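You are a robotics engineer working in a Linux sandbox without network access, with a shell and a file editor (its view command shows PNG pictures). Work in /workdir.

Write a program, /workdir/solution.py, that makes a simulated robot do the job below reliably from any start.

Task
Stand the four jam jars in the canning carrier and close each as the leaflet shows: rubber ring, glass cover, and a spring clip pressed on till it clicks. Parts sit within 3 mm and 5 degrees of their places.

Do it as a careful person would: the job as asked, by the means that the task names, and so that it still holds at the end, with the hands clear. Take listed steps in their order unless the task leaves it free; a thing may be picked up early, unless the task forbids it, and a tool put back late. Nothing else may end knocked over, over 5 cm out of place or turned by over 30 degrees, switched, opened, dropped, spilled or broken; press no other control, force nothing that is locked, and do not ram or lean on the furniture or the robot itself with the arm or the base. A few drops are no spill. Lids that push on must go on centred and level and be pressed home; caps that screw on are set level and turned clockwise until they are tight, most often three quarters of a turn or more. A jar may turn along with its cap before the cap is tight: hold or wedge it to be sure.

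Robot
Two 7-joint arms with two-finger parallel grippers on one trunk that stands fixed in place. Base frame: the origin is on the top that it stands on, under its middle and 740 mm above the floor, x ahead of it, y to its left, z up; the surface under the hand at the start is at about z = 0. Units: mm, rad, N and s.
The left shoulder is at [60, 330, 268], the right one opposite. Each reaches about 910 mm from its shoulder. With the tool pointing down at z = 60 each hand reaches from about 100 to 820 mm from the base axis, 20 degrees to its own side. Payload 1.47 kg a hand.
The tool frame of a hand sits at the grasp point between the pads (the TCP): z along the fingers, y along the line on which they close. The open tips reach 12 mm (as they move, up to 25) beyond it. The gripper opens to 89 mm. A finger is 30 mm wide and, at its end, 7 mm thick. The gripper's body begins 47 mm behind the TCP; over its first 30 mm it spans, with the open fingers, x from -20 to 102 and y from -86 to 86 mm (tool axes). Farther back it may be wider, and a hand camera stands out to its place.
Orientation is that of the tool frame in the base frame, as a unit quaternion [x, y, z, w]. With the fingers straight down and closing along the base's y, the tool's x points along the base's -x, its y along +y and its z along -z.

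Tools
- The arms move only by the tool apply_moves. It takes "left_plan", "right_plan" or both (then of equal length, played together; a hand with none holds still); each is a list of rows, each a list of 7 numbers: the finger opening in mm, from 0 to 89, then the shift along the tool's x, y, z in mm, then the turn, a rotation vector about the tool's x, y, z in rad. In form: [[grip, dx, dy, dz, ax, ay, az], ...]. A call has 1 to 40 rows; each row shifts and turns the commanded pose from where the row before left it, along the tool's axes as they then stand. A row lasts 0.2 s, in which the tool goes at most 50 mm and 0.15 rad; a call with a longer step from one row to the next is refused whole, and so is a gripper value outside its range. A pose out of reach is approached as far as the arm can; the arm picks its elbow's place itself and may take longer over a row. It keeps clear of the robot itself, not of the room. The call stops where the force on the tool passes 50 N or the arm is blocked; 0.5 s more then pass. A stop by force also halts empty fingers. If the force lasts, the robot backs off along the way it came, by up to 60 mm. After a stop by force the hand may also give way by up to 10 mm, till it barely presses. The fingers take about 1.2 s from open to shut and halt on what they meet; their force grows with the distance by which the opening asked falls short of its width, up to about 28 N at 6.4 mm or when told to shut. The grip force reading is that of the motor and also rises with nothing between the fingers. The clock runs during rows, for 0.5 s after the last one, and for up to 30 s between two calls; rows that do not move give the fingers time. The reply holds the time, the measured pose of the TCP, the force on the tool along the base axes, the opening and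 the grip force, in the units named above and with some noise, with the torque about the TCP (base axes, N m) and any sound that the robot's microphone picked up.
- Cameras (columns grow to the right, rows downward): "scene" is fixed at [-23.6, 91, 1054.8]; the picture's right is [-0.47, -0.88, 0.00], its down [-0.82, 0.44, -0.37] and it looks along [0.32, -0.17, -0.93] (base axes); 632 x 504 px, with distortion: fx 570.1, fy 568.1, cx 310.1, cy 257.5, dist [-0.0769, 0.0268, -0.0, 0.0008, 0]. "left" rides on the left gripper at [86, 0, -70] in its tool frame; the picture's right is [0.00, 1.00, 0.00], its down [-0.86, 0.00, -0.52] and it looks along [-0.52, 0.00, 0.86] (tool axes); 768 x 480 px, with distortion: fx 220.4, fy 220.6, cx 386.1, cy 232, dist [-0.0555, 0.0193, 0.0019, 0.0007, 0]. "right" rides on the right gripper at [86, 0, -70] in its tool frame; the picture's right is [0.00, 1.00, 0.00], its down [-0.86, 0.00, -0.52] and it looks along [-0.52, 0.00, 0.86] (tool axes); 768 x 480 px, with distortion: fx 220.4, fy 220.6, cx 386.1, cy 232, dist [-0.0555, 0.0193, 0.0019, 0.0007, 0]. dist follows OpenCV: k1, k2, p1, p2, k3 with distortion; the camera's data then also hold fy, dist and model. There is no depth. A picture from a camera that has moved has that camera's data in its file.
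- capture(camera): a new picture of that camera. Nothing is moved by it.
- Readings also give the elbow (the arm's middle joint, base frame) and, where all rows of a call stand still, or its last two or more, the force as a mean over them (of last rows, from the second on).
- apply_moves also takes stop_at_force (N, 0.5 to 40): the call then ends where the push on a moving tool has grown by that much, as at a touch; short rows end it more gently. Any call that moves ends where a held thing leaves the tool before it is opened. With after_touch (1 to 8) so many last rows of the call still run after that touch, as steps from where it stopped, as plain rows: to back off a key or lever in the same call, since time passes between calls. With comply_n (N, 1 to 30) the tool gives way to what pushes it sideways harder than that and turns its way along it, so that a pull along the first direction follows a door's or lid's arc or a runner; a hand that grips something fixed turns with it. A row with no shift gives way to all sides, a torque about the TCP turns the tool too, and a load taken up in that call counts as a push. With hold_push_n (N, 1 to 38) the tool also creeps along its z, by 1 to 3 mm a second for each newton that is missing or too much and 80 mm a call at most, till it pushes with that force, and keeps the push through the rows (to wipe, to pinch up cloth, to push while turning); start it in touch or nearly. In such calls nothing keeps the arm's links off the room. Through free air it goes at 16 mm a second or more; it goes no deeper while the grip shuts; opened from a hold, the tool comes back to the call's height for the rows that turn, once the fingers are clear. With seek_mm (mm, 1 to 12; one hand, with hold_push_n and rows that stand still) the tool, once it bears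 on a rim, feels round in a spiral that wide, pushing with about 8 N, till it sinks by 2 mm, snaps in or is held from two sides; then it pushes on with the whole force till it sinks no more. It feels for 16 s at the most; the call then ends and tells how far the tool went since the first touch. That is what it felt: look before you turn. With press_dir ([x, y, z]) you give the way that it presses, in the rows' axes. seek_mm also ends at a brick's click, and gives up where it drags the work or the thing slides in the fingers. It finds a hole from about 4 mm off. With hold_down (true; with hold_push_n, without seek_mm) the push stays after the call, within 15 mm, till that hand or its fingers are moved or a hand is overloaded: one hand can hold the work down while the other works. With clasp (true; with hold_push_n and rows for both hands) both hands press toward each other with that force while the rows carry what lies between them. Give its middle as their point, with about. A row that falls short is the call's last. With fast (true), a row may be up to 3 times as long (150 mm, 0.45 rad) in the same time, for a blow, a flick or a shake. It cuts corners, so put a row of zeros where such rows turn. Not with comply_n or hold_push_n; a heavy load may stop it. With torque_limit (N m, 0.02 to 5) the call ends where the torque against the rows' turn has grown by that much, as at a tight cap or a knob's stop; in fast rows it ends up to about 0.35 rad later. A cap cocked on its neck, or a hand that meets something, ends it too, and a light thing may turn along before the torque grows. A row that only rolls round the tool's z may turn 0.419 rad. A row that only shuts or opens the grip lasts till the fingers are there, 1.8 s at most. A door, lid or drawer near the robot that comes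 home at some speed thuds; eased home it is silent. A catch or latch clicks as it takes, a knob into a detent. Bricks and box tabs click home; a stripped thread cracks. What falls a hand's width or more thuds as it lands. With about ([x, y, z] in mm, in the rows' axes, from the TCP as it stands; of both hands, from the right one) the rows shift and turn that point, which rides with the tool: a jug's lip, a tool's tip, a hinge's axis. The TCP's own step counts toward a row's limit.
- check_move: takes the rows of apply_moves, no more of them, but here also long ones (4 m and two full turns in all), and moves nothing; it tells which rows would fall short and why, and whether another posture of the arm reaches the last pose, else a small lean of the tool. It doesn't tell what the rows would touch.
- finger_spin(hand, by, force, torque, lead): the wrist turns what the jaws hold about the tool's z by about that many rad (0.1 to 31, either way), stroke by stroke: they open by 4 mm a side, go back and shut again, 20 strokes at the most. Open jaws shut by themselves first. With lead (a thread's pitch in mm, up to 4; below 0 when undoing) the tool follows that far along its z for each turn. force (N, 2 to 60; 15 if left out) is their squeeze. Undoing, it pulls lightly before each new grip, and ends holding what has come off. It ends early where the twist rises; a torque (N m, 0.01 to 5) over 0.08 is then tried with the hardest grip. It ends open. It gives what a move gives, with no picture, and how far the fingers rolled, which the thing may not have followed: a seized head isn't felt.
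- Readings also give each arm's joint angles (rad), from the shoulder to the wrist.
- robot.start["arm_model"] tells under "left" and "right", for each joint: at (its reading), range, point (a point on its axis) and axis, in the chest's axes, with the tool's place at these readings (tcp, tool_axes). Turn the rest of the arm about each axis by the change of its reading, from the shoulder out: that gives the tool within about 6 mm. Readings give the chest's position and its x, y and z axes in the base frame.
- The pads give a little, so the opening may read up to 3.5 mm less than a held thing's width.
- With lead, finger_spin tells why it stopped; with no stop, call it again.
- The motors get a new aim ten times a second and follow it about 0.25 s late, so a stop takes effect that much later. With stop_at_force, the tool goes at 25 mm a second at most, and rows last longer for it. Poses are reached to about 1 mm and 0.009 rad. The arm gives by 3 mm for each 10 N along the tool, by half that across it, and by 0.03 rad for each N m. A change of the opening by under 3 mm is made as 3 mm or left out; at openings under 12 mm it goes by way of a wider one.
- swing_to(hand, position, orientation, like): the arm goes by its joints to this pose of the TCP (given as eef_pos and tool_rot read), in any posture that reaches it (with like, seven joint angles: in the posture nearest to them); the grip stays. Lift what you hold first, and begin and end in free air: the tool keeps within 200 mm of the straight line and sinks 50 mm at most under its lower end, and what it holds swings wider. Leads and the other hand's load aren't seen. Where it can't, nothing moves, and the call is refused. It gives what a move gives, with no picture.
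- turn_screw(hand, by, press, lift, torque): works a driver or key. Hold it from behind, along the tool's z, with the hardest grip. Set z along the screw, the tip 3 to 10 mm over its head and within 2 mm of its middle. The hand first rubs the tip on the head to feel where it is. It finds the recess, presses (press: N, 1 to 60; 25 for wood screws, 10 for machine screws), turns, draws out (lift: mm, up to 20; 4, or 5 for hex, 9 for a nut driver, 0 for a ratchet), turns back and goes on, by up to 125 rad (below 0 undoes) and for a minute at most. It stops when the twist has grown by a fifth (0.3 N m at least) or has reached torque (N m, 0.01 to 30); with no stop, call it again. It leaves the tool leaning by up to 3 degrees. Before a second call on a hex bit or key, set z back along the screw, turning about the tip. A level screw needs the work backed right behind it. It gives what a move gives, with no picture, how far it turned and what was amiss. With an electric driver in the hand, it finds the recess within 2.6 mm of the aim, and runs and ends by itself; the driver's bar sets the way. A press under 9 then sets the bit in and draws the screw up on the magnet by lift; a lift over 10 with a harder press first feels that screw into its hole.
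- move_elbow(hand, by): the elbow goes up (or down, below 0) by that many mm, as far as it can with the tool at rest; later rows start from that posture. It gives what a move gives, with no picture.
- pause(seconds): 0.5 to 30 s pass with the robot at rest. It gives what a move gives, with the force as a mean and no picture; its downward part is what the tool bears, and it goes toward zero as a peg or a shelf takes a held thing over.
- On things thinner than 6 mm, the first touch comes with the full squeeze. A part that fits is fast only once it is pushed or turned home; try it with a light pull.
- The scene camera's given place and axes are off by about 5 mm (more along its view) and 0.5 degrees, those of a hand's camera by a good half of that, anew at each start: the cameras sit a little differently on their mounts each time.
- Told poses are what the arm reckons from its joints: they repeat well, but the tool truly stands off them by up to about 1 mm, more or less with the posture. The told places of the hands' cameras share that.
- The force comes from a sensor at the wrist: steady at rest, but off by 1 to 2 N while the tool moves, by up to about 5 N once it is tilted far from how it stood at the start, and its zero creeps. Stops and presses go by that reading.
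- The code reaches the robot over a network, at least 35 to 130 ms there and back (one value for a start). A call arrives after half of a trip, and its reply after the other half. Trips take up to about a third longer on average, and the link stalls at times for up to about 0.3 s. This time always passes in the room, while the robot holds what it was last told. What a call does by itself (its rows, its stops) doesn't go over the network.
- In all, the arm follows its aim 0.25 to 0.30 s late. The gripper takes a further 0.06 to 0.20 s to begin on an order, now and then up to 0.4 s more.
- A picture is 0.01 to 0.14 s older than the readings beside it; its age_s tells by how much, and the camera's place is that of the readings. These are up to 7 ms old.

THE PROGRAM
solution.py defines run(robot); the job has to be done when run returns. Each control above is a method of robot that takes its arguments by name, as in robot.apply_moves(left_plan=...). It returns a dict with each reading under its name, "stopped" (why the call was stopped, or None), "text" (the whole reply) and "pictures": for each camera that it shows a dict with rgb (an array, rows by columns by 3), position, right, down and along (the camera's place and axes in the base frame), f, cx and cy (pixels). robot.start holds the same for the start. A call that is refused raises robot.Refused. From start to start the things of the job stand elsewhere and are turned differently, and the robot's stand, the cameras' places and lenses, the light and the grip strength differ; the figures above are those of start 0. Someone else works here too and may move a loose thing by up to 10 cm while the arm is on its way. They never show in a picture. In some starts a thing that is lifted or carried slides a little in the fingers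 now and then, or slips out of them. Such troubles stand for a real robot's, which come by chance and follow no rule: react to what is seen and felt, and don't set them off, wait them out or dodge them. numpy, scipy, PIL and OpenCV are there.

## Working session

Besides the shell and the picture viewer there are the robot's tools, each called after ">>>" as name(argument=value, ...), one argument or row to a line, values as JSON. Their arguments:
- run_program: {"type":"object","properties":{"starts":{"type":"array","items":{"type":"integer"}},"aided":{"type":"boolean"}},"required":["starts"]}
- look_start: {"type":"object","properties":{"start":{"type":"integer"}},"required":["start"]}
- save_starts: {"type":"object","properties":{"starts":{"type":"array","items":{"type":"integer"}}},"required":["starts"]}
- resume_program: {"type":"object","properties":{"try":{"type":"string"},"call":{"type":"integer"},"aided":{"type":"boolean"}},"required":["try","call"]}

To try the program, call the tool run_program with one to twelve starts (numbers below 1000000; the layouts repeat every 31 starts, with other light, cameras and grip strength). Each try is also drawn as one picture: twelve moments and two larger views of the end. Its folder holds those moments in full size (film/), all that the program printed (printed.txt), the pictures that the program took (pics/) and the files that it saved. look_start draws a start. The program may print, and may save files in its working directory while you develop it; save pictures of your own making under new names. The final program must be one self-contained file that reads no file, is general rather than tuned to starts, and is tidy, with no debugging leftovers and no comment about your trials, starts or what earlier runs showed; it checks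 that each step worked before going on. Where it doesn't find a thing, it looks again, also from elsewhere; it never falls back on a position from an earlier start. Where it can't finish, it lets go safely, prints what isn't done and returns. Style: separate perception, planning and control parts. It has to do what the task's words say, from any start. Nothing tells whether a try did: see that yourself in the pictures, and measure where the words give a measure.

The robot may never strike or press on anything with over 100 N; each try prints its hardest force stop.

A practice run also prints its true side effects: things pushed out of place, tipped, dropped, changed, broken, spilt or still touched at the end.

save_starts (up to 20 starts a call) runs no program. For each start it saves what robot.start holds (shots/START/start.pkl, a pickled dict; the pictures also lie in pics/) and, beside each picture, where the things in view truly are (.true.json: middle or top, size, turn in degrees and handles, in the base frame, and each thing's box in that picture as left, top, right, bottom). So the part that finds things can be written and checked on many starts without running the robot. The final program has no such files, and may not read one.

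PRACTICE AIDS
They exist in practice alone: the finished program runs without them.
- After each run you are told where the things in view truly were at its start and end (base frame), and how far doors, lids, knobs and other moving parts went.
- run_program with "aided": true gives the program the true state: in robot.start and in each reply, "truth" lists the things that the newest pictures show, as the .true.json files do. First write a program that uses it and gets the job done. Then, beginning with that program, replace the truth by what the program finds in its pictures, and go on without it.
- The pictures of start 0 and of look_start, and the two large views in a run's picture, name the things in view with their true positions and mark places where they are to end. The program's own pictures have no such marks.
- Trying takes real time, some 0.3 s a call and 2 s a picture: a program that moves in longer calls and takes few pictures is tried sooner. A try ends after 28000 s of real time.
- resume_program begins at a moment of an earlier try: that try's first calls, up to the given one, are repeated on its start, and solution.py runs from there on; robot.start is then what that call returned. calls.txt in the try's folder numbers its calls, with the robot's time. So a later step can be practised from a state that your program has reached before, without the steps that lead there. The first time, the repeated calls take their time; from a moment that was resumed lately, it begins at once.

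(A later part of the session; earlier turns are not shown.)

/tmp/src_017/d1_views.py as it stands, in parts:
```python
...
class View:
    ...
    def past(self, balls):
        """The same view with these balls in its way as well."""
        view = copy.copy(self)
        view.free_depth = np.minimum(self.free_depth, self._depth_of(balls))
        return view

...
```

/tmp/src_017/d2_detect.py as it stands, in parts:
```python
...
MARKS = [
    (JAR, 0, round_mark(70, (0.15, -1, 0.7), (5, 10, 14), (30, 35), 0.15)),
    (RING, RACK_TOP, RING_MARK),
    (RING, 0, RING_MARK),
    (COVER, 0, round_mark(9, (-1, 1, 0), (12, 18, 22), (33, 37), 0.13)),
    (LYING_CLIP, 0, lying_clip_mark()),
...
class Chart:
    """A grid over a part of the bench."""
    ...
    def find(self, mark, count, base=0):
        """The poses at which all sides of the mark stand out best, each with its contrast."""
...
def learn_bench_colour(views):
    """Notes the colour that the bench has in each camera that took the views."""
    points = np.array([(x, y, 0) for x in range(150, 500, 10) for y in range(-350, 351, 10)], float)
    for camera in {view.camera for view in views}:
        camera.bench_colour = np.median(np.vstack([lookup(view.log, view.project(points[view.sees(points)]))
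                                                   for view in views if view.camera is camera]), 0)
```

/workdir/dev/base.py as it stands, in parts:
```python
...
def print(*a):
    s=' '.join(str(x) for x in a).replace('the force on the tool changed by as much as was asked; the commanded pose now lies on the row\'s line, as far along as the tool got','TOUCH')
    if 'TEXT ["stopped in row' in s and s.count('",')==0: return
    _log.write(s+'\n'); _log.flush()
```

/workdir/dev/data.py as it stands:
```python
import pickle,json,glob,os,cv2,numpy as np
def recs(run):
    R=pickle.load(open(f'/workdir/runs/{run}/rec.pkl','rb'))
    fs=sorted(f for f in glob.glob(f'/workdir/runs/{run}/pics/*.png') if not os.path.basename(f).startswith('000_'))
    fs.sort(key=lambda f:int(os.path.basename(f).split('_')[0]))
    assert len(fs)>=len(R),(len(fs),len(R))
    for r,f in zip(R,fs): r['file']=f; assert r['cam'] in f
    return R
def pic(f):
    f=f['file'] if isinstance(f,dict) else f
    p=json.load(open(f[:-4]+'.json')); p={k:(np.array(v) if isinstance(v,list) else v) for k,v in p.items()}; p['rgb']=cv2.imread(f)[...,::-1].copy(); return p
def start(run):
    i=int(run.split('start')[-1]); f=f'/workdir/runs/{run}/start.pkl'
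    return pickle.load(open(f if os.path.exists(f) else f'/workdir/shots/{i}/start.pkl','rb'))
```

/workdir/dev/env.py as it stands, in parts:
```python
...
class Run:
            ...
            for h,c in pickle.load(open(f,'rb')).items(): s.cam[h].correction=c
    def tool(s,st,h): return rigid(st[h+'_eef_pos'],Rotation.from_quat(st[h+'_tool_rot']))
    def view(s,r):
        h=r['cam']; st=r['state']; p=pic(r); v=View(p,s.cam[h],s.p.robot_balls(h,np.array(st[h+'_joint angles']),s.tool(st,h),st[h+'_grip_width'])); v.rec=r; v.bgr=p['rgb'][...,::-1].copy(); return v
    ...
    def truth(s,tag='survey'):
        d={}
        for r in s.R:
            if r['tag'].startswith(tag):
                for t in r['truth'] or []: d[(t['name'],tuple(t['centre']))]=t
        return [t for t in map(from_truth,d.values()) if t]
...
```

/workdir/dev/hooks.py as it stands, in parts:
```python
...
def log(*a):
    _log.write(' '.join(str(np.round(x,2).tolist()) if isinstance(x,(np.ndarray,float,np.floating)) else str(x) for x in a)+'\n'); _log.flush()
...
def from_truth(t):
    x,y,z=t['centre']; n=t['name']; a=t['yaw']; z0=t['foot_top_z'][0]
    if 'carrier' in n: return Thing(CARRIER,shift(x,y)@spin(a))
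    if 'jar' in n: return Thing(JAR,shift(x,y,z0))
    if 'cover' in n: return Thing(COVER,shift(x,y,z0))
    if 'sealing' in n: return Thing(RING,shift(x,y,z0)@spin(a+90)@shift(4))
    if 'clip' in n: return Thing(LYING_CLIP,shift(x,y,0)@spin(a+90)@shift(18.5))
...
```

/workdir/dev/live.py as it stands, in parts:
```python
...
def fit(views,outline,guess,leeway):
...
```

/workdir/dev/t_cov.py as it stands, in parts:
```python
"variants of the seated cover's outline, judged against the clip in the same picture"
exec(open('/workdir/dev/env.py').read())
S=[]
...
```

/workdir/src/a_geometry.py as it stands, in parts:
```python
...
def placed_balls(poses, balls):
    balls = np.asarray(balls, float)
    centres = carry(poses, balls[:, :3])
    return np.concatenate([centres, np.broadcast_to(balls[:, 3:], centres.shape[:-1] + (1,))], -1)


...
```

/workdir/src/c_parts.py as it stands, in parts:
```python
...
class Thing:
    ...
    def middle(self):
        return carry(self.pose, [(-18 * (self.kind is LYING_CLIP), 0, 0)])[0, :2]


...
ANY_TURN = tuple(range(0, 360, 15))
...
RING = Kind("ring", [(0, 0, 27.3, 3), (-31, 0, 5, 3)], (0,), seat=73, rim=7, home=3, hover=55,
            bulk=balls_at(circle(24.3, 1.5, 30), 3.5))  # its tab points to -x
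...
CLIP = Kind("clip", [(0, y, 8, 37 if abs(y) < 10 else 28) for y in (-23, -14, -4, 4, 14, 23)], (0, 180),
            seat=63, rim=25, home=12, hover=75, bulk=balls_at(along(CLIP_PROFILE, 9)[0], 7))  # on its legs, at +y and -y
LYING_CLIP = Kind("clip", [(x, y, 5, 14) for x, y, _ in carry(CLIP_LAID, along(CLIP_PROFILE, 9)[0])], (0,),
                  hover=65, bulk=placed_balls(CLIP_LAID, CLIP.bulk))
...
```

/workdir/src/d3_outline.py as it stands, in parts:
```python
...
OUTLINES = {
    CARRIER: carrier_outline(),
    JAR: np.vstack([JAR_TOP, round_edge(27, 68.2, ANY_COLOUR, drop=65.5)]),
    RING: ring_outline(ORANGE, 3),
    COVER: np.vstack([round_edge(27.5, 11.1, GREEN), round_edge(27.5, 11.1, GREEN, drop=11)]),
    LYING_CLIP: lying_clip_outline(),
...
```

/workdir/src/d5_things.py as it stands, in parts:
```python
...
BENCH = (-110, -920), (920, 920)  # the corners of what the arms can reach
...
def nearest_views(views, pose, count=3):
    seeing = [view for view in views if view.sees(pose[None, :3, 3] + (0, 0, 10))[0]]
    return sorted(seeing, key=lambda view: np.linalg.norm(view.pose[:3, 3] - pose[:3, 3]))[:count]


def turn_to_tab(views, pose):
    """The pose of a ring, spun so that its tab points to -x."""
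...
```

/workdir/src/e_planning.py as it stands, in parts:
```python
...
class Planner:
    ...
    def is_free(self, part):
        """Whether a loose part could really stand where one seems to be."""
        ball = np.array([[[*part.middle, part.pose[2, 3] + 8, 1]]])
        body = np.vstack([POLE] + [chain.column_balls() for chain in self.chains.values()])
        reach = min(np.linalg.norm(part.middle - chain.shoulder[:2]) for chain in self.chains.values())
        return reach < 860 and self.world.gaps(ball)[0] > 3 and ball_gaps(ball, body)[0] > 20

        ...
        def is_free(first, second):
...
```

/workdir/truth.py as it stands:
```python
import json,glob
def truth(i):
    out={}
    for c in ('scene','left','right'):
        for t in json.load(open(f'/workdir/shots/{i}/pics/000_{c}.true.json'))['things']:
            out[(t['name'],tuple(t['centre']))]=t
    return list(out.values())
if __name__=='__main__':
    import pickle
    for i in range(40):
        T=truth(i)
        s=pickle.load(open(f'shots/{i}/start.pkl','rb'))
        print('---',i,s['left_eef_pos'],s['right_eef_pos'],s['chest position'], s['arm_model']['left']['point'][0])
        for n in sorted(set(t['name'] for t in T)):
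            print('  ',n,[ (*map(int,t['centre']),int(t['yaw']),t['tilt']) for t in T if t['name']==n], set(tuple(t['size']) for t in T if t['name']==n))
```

```bash
cd /workdir && cat > dev/t_ph.py <<'E'
"candidates of all surveys: mark contrast and outline fit, true or phantom"
exec(open('/workdir/dev/env.py').read())
from truth import truth
out=[]
for run in sum((runs(p) for p in sys.argv[2:]),[]):
    r=Run(run); hi=[x for x in r.R if abs(x['state'][x['cam']+'_eef_pos'][2]-330)<6]
    groups=[]
    for x in hi:
        if groups and x['n']-groups[-1][-1]['n']<14: groups[-1].append(x)
        else: groups.append([x])
    V0=[r.view(x) for x in groups[0]]; learn_bench_colour(V0); T0=[from_truth(t) for t in truth(int(run.split('start')[1])%31)]
    for gi,g in enumerate(groups[:3]):
        if len(g)<10: continue
        d={(t['name'],tuple(t['centre'])):t for x in g for t in x['truth'] or []}
        r.w.carrier=[from_truth(t) for t in d.values() if 'carrier' in t['name']][0]
        load=np.vstack([np.zeros((0,4))]+[placed_balls(from_truth(t).pose,from_truth(t).kind.bulk) for t in d.values() if t['centre'][2]>40 and 'clip' not in t['name']])
        V=[r.view(x).past(load) for x in g]; chart=Chart(V,*BENCH); r.w.room=None
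        for kind,base,mark in MARKS:
            for pose,score in chart.find(mark,9,base):
                part=Thing(kind,pose); vs=nearest_views(V,pose)
                if not vs or not r.p.is_free(part): continue
                guess=turn_to_tab(vs,pose) if kind is RING else pose
                part.pose,s=fit(vs,OUTLINES[kind],guess,(12,12,0,0,0,20*(kind.turns!=ANY_TURN)))
                near=[t['name'] for t in d.values() if np.linalg.norm(part.middle-t['centre'][:2])<22 and t['centre'][2]<40]+[t.kind.name+'0' for t in T0 if t.kind is LYING_CLIP and np.linalg.norm(part.middle-t.middle)<22]
                out.append(dict(run=run,g=gi,kind=kind.name+'S'*(kind is CLIP)+'R'*(base>0),xy=part.middle.round(),m=score/mark.least,s=s,near=near,dist=np.linalg.norm(vs[0].pose[:3,3]-pose[:3,3])))
    pickle.dump(out,open(sys.argv[1],'wb'))
E
(python3 dev/t_ph.py /tmp/ph1.pkl '022*' > /tmp/ph1.txt 2>&1 &) ; timeout 570 python3 dev/t_ph.py /tmp/ph2.pkl '017*' '012*'; cat /tmp/ph1.txt
```

```text
Traceback (most recent call last):
  File "/workdir/dev/t_ph.py", line 15, in <module>
    r.w.carrier=[from_truth(t) for t in d.values() if 'carrier' in t['name']][0]
                ~~~~~~~~~~~~~~~~~~~~~~~~~~~~~~~~~~~~~~~~~~~~~~~~~~~~~~~~~~~~~^^^
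IndexError: list index out of range
```

```bash
cd /workdir && sed -i "s/r.w.carrier=\[from_truth(t) for t in d.values() if 'carrier' in t\['name'\]\]\[0\]/r.w.carrier=[t for t in T0 if t.kind is CARRIER][0]/" dev/t_ph.py; python3 -c "
import pickle
for f in ('ph1','ph2'): print(sorted({c['run'] for c in pickle.load(open('/tmp/%s.pkl'%f,'rb'))}))"; pgrep -f t_ph; cat > dev/t_ph2.py <<'E'
import pickle,numpy as np,glob
C=sum((pickle.load(open(f,'rb')) for f in glob.glob('/tmp/ph*.pkl')),[])
for k in sorted({c['kind'] for c in C}):
    nm={'ring':'sealing'}.get(k.rstrip('SR'),k.rstrip('SR')); A=[c for c in C if c['kind']==k]
    T=[c for c in A if any(nm in n for n in c['near'])]; F=[c for c in A if not c['near']]; O=[c for c in A if c['near'] and c not in T]
    q=lambda L,key:np.percentile([c[key] for c in L],[0,3,10,50,100]).round(2).tolist() if L else []
    print(k,'true',len(T),'m',q(T,'m'),'s',q(T,'s'))
    print('    weakest',[(c['run'][2:3]+c['run'][9:],*c['xy'].astype(int).tolist(),round(float(c['m']),1),round(c['s'],2)) for c in sorted(T,key=lambda c:c['m']*c['s'])[:6]])
    for lab,L in (('phantom',F),('other',O)):
        print('   ',lab,len(L),[(c['run'][2:3]+c['run'][9:],*c['xy'].astype(int).tolist(),round(float(c['m']),1),round(c['s'],2)) for c in sorted(L,key=lambda c:-c['m']*c['s'])[:7]])
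E
python3 dev/t_ph2.py
```

```text
['022_start31', '022_start35', '022_start38', '022_start41', '022_start42', '022_start46']
['012_start1', '012_start12', '012_start16', '012_start22', '012_start23', '012_start30', '012_start4', '012_start6', '012_start8', '012_start9', '017_start0', '017_start2', '017_start32', '017_start34', '017_start36', '017_start38']Traceback (most recent call last):
  File "/workdir/dev/t_ph2.py", line 5, in <module>
    T=[c for c in A if any(nm in n for n in c['near'])]; F=[c for c in A if not c['near']]; O=[c for c in A if c['near'] and c not in T]
                                                                                                                             ^^^^^^^^^^
ValueError: The truth value of an array with more than one element is ambiguous. Use a.any() or a.all()
```

```bash
cd /workdir && sed -i "s/c not in T\]/not any(c is t for t in T)]/" dev/t_ph2.py; python3 dev/t_ph.py /tmp/ph3.pkl '022_start47' '022_start61'; python3 dev/t_ph2.py
```

```text
clip true 146 m [2.15, 2.36, 2.49, 3.3, 4.59] s [0.03, 0.07, 0.09, 0.15, 0.33]
    weakest [('29', 300, -717, 3.6, 0.03), ('223', 94, -82, 2.8, 0.05), ('242', 373, -665, 3.7, 0.06), ('261', 385, -412, 2.4, 0.09), ('242', 372, -665, 3.7, 0.06), ('222', 211, -765, 3.2, 0.07)]
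    phantom 83 [('246', 294, -326, 3.0, 0.35), ('246', 294, -326, 3.0, 0.33), ('28', 541, -60, 4.3, 0.2), ('242', 488, -342, 3.6, 0.22), ('26', 527, -311, 3.5, 0.21), ('242', 488, -342, 3.5, 0.21), ('29', 481, -290, 3.7, 0.2)]
    other 8 [('261', 188, -282, 2.7, 0.06), ('261', 188, -282, 2.6, 0.06), ('24', 288, -279, 2.4, 0.06), ('235', 287, -281, 2.6, 0.05), ('261', 182, -330, 2.3, 0.06), ('261', 277, -322, 2.1, 0.05), ('28', 302, -225, 2.2, 0.03)]
clipS true 2 m [1.52, 1.55, 1.62, 2.01, 2.51] s [0.18, 0.18, 0.18, 0.21, 0.23]
    weakest [('247', 644, 78, 1.5, 0.18), ('732', 520, -318, 2.5, 0.23)]
    phantom 153 [('29', 236, 827, 2.0, 0.28), ('238', 353, 61, 1.9, 0.23), ('241', 132, -700, 2.2, 0.17), ('261', 529, -122, 1.8, 0.21), ('230', 530, -118, 1.8, 0.21), ('70', 115, -697, 2.1, 0.17), ('212', 594, -330, 2.2, 0.16)]
    other 9 [('238', 323, -224, 1.7, 0.23), ('738', 322, -224, 1.7, 0.23), ('738', 322, -224, 1.7, 0.23), ('238', 323, -224, 1.6, 0.23), ('261', 274, -273, 1.7, 0.22), ('261', 275, -273, 1.6, 0.22), ('261', 274, -274, 1.6, 0.22)]
cover true 167 m [1.52, 2.05, 2.27, 2.61, 2.97] s [0.15, 0.15, 0.17, 0.24, 0.29]
    weakest [('212', 71, 160, 1.5, 0.15), ('21', 91, 153, 1.7, 0.15), ('223', 160, 606, 2.0, 0.15), ('238', 29, 218, 2.0, 0.15), ('238', 29, 218, 2.0, 0.15), ('738', 29, 217, 2.1, 0.15)]
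    phantom 67 [('247', 763, -15, 1.6, 0.09), ('216', 766, -15, 1.6, 0.09), ('738', 673, -666, 1.2, 0.06), ('738', 672, -667, 1.2, 0.06), ('238', 671, -666, 1.2, 0.06), ('238', 672, -668, 1.3, 0.06), ('238', 672, -667, 1.3, 0.05)]
    other 0 []
jar true 128 m [1.01, 1.19, 1.42, 2.19, 3.54] s [0.24, 0.26, 0.29, 0.35, 0.5]
    weakest [('261', 4, 166, 1.0, 0.27), ('261', 3, 165, 1.0, 0.26), ('261', 4, 166, 1.0, 0.26), ('261', 86, 127, 1.2, 0.27), ('261', 87, 128, 1.2, 0.28), ('734', 176, 511, 1.5, 0.24)]
    phantom 4 [('21', 766, -282, 1.0, 0.18), ('212', 94, -831, 1.2, 0.08), ('231', 66, -829, 1.1, 0.05), ('734', 87, -832, 1.0, 0.02)]
    other 0 []
ring true 147 m [1.08, 1.69, 1.84, 2.08, 2.44] s [0.13, 0.22, 0.23, 0.25, 0.3]
    weakest [('223', 294, -57, 1.1, 0.13), ('223', 377, -54, 1.3, 0.17), ('223', 288, -139, 1.5, 0.23), ('734', 287, -154, 1.7, 0.23), ('734', 286, -155, 1.7, 0.23), ('246', 291, -156, 1.6, 0.24)]
    phantom 0 []
    other 0 []
ringR true 155 m [2.02, 2.3, 2.61, 2.82, 3.11] s [0.18, 0.2, 0.27, 0.3, 0.39]
    weakest [('247', 794, -59, 2.0, 0.18), ('247', 794, 24, 2.2, 0.18), ('216', 795, -56, 2.2, 0.18), ('216', 794, 24, 2.3, 0.18), ('247', 718, -57, 2.1, 0.2), ('216', 720, -55, 2.3, 0.2)]
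    phantom 0 []
    other 0 []
```

```bash
cd /workdir && python3 - <<'E'
import pickle,numpy as np,glob
C=sum((pickle.load(open(f,'rb')) for f in glob.glob('/tmp/ph*.pkl')),[])
f=lambda c:'%s%s(%d,%d) %.1f/%.2f'%('S'*(c['kind']=='clipS'),'*'*any('clip' in n for n in c['near']),*c['xy'],c['m'],c['s'])
for run,g in sorted({(c['run'],c['g']) for c in C}):
    L=sorted([c for c in C if c['run']==run and c['g']==g and c['kind'][:4]=='clip' and all('clip' in n for n in c['near'])],key=lambda c:-c['m'])
    if g==0 or run in('022_start38','022_start47','022_start42'): print(run[1:3],run[9:],g,' '.join(f(c) for c in L[2:7]))
E
```

```text
12 1 0 (638,-284) 2.5/0.02 *(314,-415) 2.3/0.12 S(620,-77) 1.9/0.18 S(813,-459) 1.6/0.17
12 12 0 *(518,-199) 3.6/0.15 *(500,-317) 3.1/0.21 (69,-840) 2.8/0.03 S(594,-330) 2.2/0.16 S(40,-889) 2.0/0.07
12 16 0 *(710,117) 3.0/0.17 (554,604) 2.8/0.01 (754,-191) 2.7/0.08 (710,583) 2.6/0.02 S(712,-32) 1.6/0.07
12 22 0 *(211,-765) 3.2/0.07 *(192,-597) 2.6/0.09 (246,835) 2.5/0.00 S(613,-410) 1.9/0.14 S(329,-543) 1.7/0.21
12 23 0 *(94,-82) 2.8/0.05 (525,289) 2.8/0.14 S(617,112) 1.8/0.16 S(488,-492) 1.7/0.15
12 30 0 *(470,-242) 3.4/0.19 (190,-285) 2.6/0.06 (387,-411) 2.6/0.14 S(51,-702) 2.0/0.16 S(530,-118) 1.8/0.21
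12 4 0 *(565,-376) 3.0/0.13 *(178,-510) 3.0/0.15 S(632,-176) 2.1/0.12 S(123,-692) 1.8/0.15 S(579,593) 1.8/0.12
12 6 0 *(497,-574) 3.5/0.07 (527,-311) 3.5/0.21 S(601,-436) 2.1/0.13 S(440,-878) 1.9/0.10 S(551,-877) 1.9/0.11
12 8 0 *(386,-413) 3.4/0.16 *(130,-196) 3.0/0.16 S(48,-884) 2.5/0.02 S(616,-112) 2.1/0.16 S(397,-598) 1.7/0.11
12 9 0 *(182,-600) 3.5/0.10 *(476,-442) 3.4/0.15 S(236,827) 2.0/0.28 S(557,-483) 1.9/0.17 S(299,-496) 1.6/0.17
17 0 0 *(231,-527) 2.5/0.14 *(167,-360) 2.2/0.24 S(114,-700) 2.1/0.17 S(590,-80) 1.7/0.17
17 2 0 *(460,-395) 3.5/0.18 (346,-352) 3.1/0.22 (101,-624) 2.7/0.01 S(362,-590) 2.0/0.14 S(416,-592) 1.9/0.15
17 32 0 (637,-283) 3.0/0.04 *(313,-416) 2.6/0.13 S(634,-74) 1.9/0.17 S(545,-596) 1.8/0.10 S(588,-600) 1.5/0.09
17 34 0 (147,6) 2.8/0.10 *(232,-381) 2.4/0.21 (257,-258) 2.1/0.02 S(600,-165) 1.9/0.14 S(548,-591) 1.5/0.11
17 36 0 (425,-465) 3.8/0.10 *(177,-287) 2.8/0.21 S(123,-694) 1.9/0.14 S(614,-73) 1.7/0.17 S(358,-685) 1.5/0.10
17 38 0 *(418,-249) 2.8/0.15 (208,-304) 2.6/0.03 *(377,-444) 2.6/0.10 S(580,-231) 1.9/0.15 S(457,-635) 1.5/0.10
22 31 0 *(230,-526) 2.5/0.10 *(168,-359) 2.4/0.24 (40,-904) 2.4/0.00 S(121,-699) 1.9/0.16 S(598,-74) 1.7/0.17
22 35 0 *(565,-375) 3.1/0.12 *(178,-511) 2.6/0.11 S(620,-179) 1.9/0.13 S(115,-696) 1.8/0.14 S(332,-694) 1.7/0.07
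22 38 0 (209,-305) 2.7/0.03 (444,-334) 2.7/0.15 *(377,-445) 2.5/0.10 S(580,-232) 1.9/0.15 S(460,-629) 1.5/0.12
22 38 1 *(377,-445) 2.8/0.10 *(418,-249) 2.7/0.15 (248,-275) 2.6/0.02 S(580,-232) 1.9/0.15 S(462,-630) 1.5/0.11
22 38 2 *(376,-445) 2.7/0.10 (-88,14) 2.0/0.00 S(353,61) 1.9/0.23 S(580,-232) 1.9/0.15 S(462,-629) 1.5/0.11
22 41 0 *(341,-465) 3.2/0.12 *(164,-247) 2.5/0.12 S(122,-700) 2.1/0.16 S(604,-58) 1.9/0.18
22 42 0 (488,-342) 3.5/0.21 *(162,-312) 2.6/0.28 S(596,-256) 2.0/0.14 S(573,-872) 1.8/0.14 S(627,-872) 1.7/0.13
22 42 1 *(488,-342) 3.6/0.21 (66,-880) 2.7/0.01 *(162,-312) 2.5/0.29 S(587,-254) 2.0/0.13 S(444,-872) 1.8/0.12
22 42 2 (488,-342) 3.6/0.22 (61,-887) 3.0/0.01 *(163,-312) 2.8/0.27 (354,815) 2.3/0.00 S(587,-256) 2.0/0.14
22 46 0 *(289,-405) 3.1/0.33 (294,-326) 3.0/0.33 S(590,-165) 2.0/0.16 S(537,-594) 2.0/0.10 S(124,-595) 1.7/0.16
22 47 0 (752,-193) 3.4/0.08 (413,626) 3.2/0.01 *(711,120) 3.2/0.15 (569,602) 3.1/0.01 (504,627) 2.9/0.01
22 47 1 (560,605) 3.2/0.01 (417,627) 3.2/0.01 (752,-192) 2.6/0.07 (495,584) 2.6/0.03 S*(644,78) 1.5/0.18
22 47 2 (606,594) 3.3/0.02 (752,-192) 2.8/0.07 (419,627) 2.8/0.02 (702,875) 2.6/0.01 (494,584) 2.5/0.02
22 61 0 *(448,-108) 3.2/0.16 (188,-283) 2.7/0.07 (385,-412) 2.5/0.09 S(38,-694) 1.9/0.12 S(529,-123) 1.8/0.21
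```

```bash
cd /workdir && cat > dev/slips.py <<'E'
import re,glob,sys,numpy as np,pickle
for f in sorted(sum((glob.glob('/workdir/runs/%s/log.txt'%p) for p in sys.argv[1:]),[])):
    L=open(f).read().split('\n')
    for i,l in enumerate(L):
        if 'slipped out' in l and l.startswith('TROUBLE'):
            j=i
            while j and not L[j].startswith('MOVE'): j-=1
            rows=[m for m in (re.match(r'(\d+) (\w+) \w \[(.*?)\] F \[.*?\] w (\S+) (\S+) t (\S+)',x) for x in L[j:i]) if m]
            g=[m for m in rows if float(m[5])>12]
            if not g: print(f[14:25],'?'); continue
            p=lambda m:np.array(m[3].split(','),float); e=rows[-1]
            k=next((x for x in L[i:] if x.startswith('STOCK')),''); name=l.split()[2]
            near=sorted(((int(x),int(y),n) for n,x,y in re.findall(r"\('(%s\w*)', (-?\d+), (-?\d+)"%name,k)),key=lambda q:np.hypot(q[0]-p(e)[0],q[1]-p(e)[1]))[:1]
            print(f[14:25],name,'pick',p(g[0]).round(),'stop',p(e).round(),e[2],'calls',int(e[1])-int(g[0][1]),'dt %.1f'%(float(e[6])-float(g[0][6])),'to',L[j].split('->')[1][:28],near,k[k.find('carrier'):][:24])
E
python3 dev/slips.py '01[5-7]*' '022*' | sed 's/\.\]/]/g; s/\. / /g; s/  */ /g'
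```

```text
016_start2/ a pick [287 322 64] stop [287 322 128] apply calls 1 dt 1.5 to seat [225.0, 39.0, 5.0] til [] carrier [284.0, 26.46] 3
017_start2/ cover pick [282 530 25] stop [272 -32 161] apply calls 5 dt 6.5 to seat [272.0, -31.0, 76.0] t [(222, -127, 'cover')] carrier [283.71, 26.74] 
017_start32 cover pick [ 90 155 27] stop [ 90 155 88] apply calls 1 dt 1.5 to seat [223.0, 57.0, 76.0] ti [(87, 152, 'cover')] carrier [278.46, 38.71] 
017_start38 ring pick [ 193 -215 39] stop [ 194 -214 93] apply calls 1 dt 1.4 to seat [139.0, -19.0, 73.0] t [(237, -214, 'ring')] carrier [194.68, 4.57] -
022_start31 cover pick [412 176 26] stop [411 176 77] apply calls 1 dt 1.4 to seat [268.0, -19.0, 76.0] t [(418, 174, 'cover')] carrier [243.53, -73.64]
022_start31 clip pick [ 229 -525 23] stop [ 444 -414 128] swing calls 3 dt 3.6 to spot [430.0, 135.0, 0.0] ti [(364, -479, 'clip')] carrier [243.53, -73.64]
022_start38 jar pick [525 255 64] stop [525 254 127] apply calls 1 dt 1.5 to seat [250.0, 29.0, 5.0] til [(527, 254, 'jar')] carrier [194.7, 5.17] -2
022_start38 clip pick [354 347 53] stop [346 189 151] swing calls 3 dt 3.6 to seat [140.0, -19.0, 63.0] t [(383, -8, 'clip')] carrier [195.14, 4.51] -
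022_start38 clip pick [ 434 -357 53] stop [ 432 -243 141] swing calls 3 dt 3.4 to seat [171.0, 60.0, 63.0] ti [(418, -249, 'clip')] carrier [195.14, 4.51] -
022_start38 clip pick [380 -7 23] stop [379 -6 89] apply calls 1 dt 1.5 to spot [445.0, -105.0, 0.0] t [(423, -4, 'clip')] carrier [195.14, 4.51] -
022_start42 cover pick [416 -93 24] stop [416 -93 85] apply calls 1 dt 1.7 to seat [371.0, -206.0, 76.0] [(414, -92, 'cover')] carrier [330.55, -249.87
022_start47 clip pick [709 115 23] stop [621 20 98] swing calls 3 dt 3.4 to spot [280.0, -60.0, 0.0] ti [(611, 82, 'clip')] carrier [512.84, -191.43
022_start47 clip pick [ 161 -167 53] stop [ 254 -195 150] swing calls 3 dt 3.7 to seat [451.0, -192.0, 63.0] [(178, -176, 'clip')] carrier [512.84, -191.43
```

```bash
cd /workdir && ls runs/022_start31 runs/022_start31/film; head -c 400 runs/022_start31/printed.txt; cat dev/sub.py; ./lg 022_start31 1490 1520 200 | cut -c1-260 | head -12
```

```text
runs/022_start31:
cal.pkl
calls.txt
film
film.png
log.txt
notes.pkl
pics
printed.txt
rec.pkl
solution.py
start.pkl

runs/022_start31/film:
00_0s.png
01_35s.png
02_101s.png
03_144s.png
04_200s.png
05_278s.png
06_422s.png
07_582s.png
08_717s.png
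09_847s.png
10_1066s.png
11_1200s.png
def sub(f,a,b,n=1):
    f=f if f.startswith(('/','dev','src')) else 'src/'+f
    s=open(f).read(); assert s.count(a)>=1,(f,a); open(f,'w').write(s.replace(a,b) if n==0 else s.replace(a,b,n))
def between(f,a,b,new):
    f=f if f.startswith(('/','dev','src')) else 'src/'+f
    s=open(f).read(); i=s.index(a); j=len(s) if b is None else s.index(b,i); open(f,'w').write(s[:i]+new+s[j:])

813 a r [269.3,-18.4,116.1] F [-0.3,-0.4,1.1] w21.7   aim [-0.2,0.2,0.1] 0.26
PRESS True max 23.9
814 a r [269.3,-18.4,116] F [-0.2,-0.1,0.3] w32.5 
815 a r [269.1,-18.4,190.7] F [-0.3,0,0.1] w32.5   aim [-0.4,0.2,-0.3] 0.29
MOVE left clip [177,-375,0] -> spot [160,195,0] tilt 15 w 10.5 cost 11.93 cpu 11.32
816 swing r [349.8,-330.7,520.2] F [-0.3,-0.1,0.3] w32.5 dq 0.00 
817 a r [350.1,-330.2,519.9] F [-0.2,0,0.3] w32.5 
818 a l [350,329.6,519.7] F [-0.5,0.8,0.2] w25.5 
819 swing l [461.4,-35.4,363.9] F [0,0.7,0.3] w25.5 dq 0.04 
820 swing_to REFUSED it found no way there; nothing moved {'hand': 'left','position': [161.05022601803716,-347.4565378289555,95.10650061899739],'like': [1.3341937367569816,0.8290030268783717,0.0256343
821 swing l [355.3,-228.1,241.1] F [0,1.1,0.4] w25.5 dq 0.02 
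```

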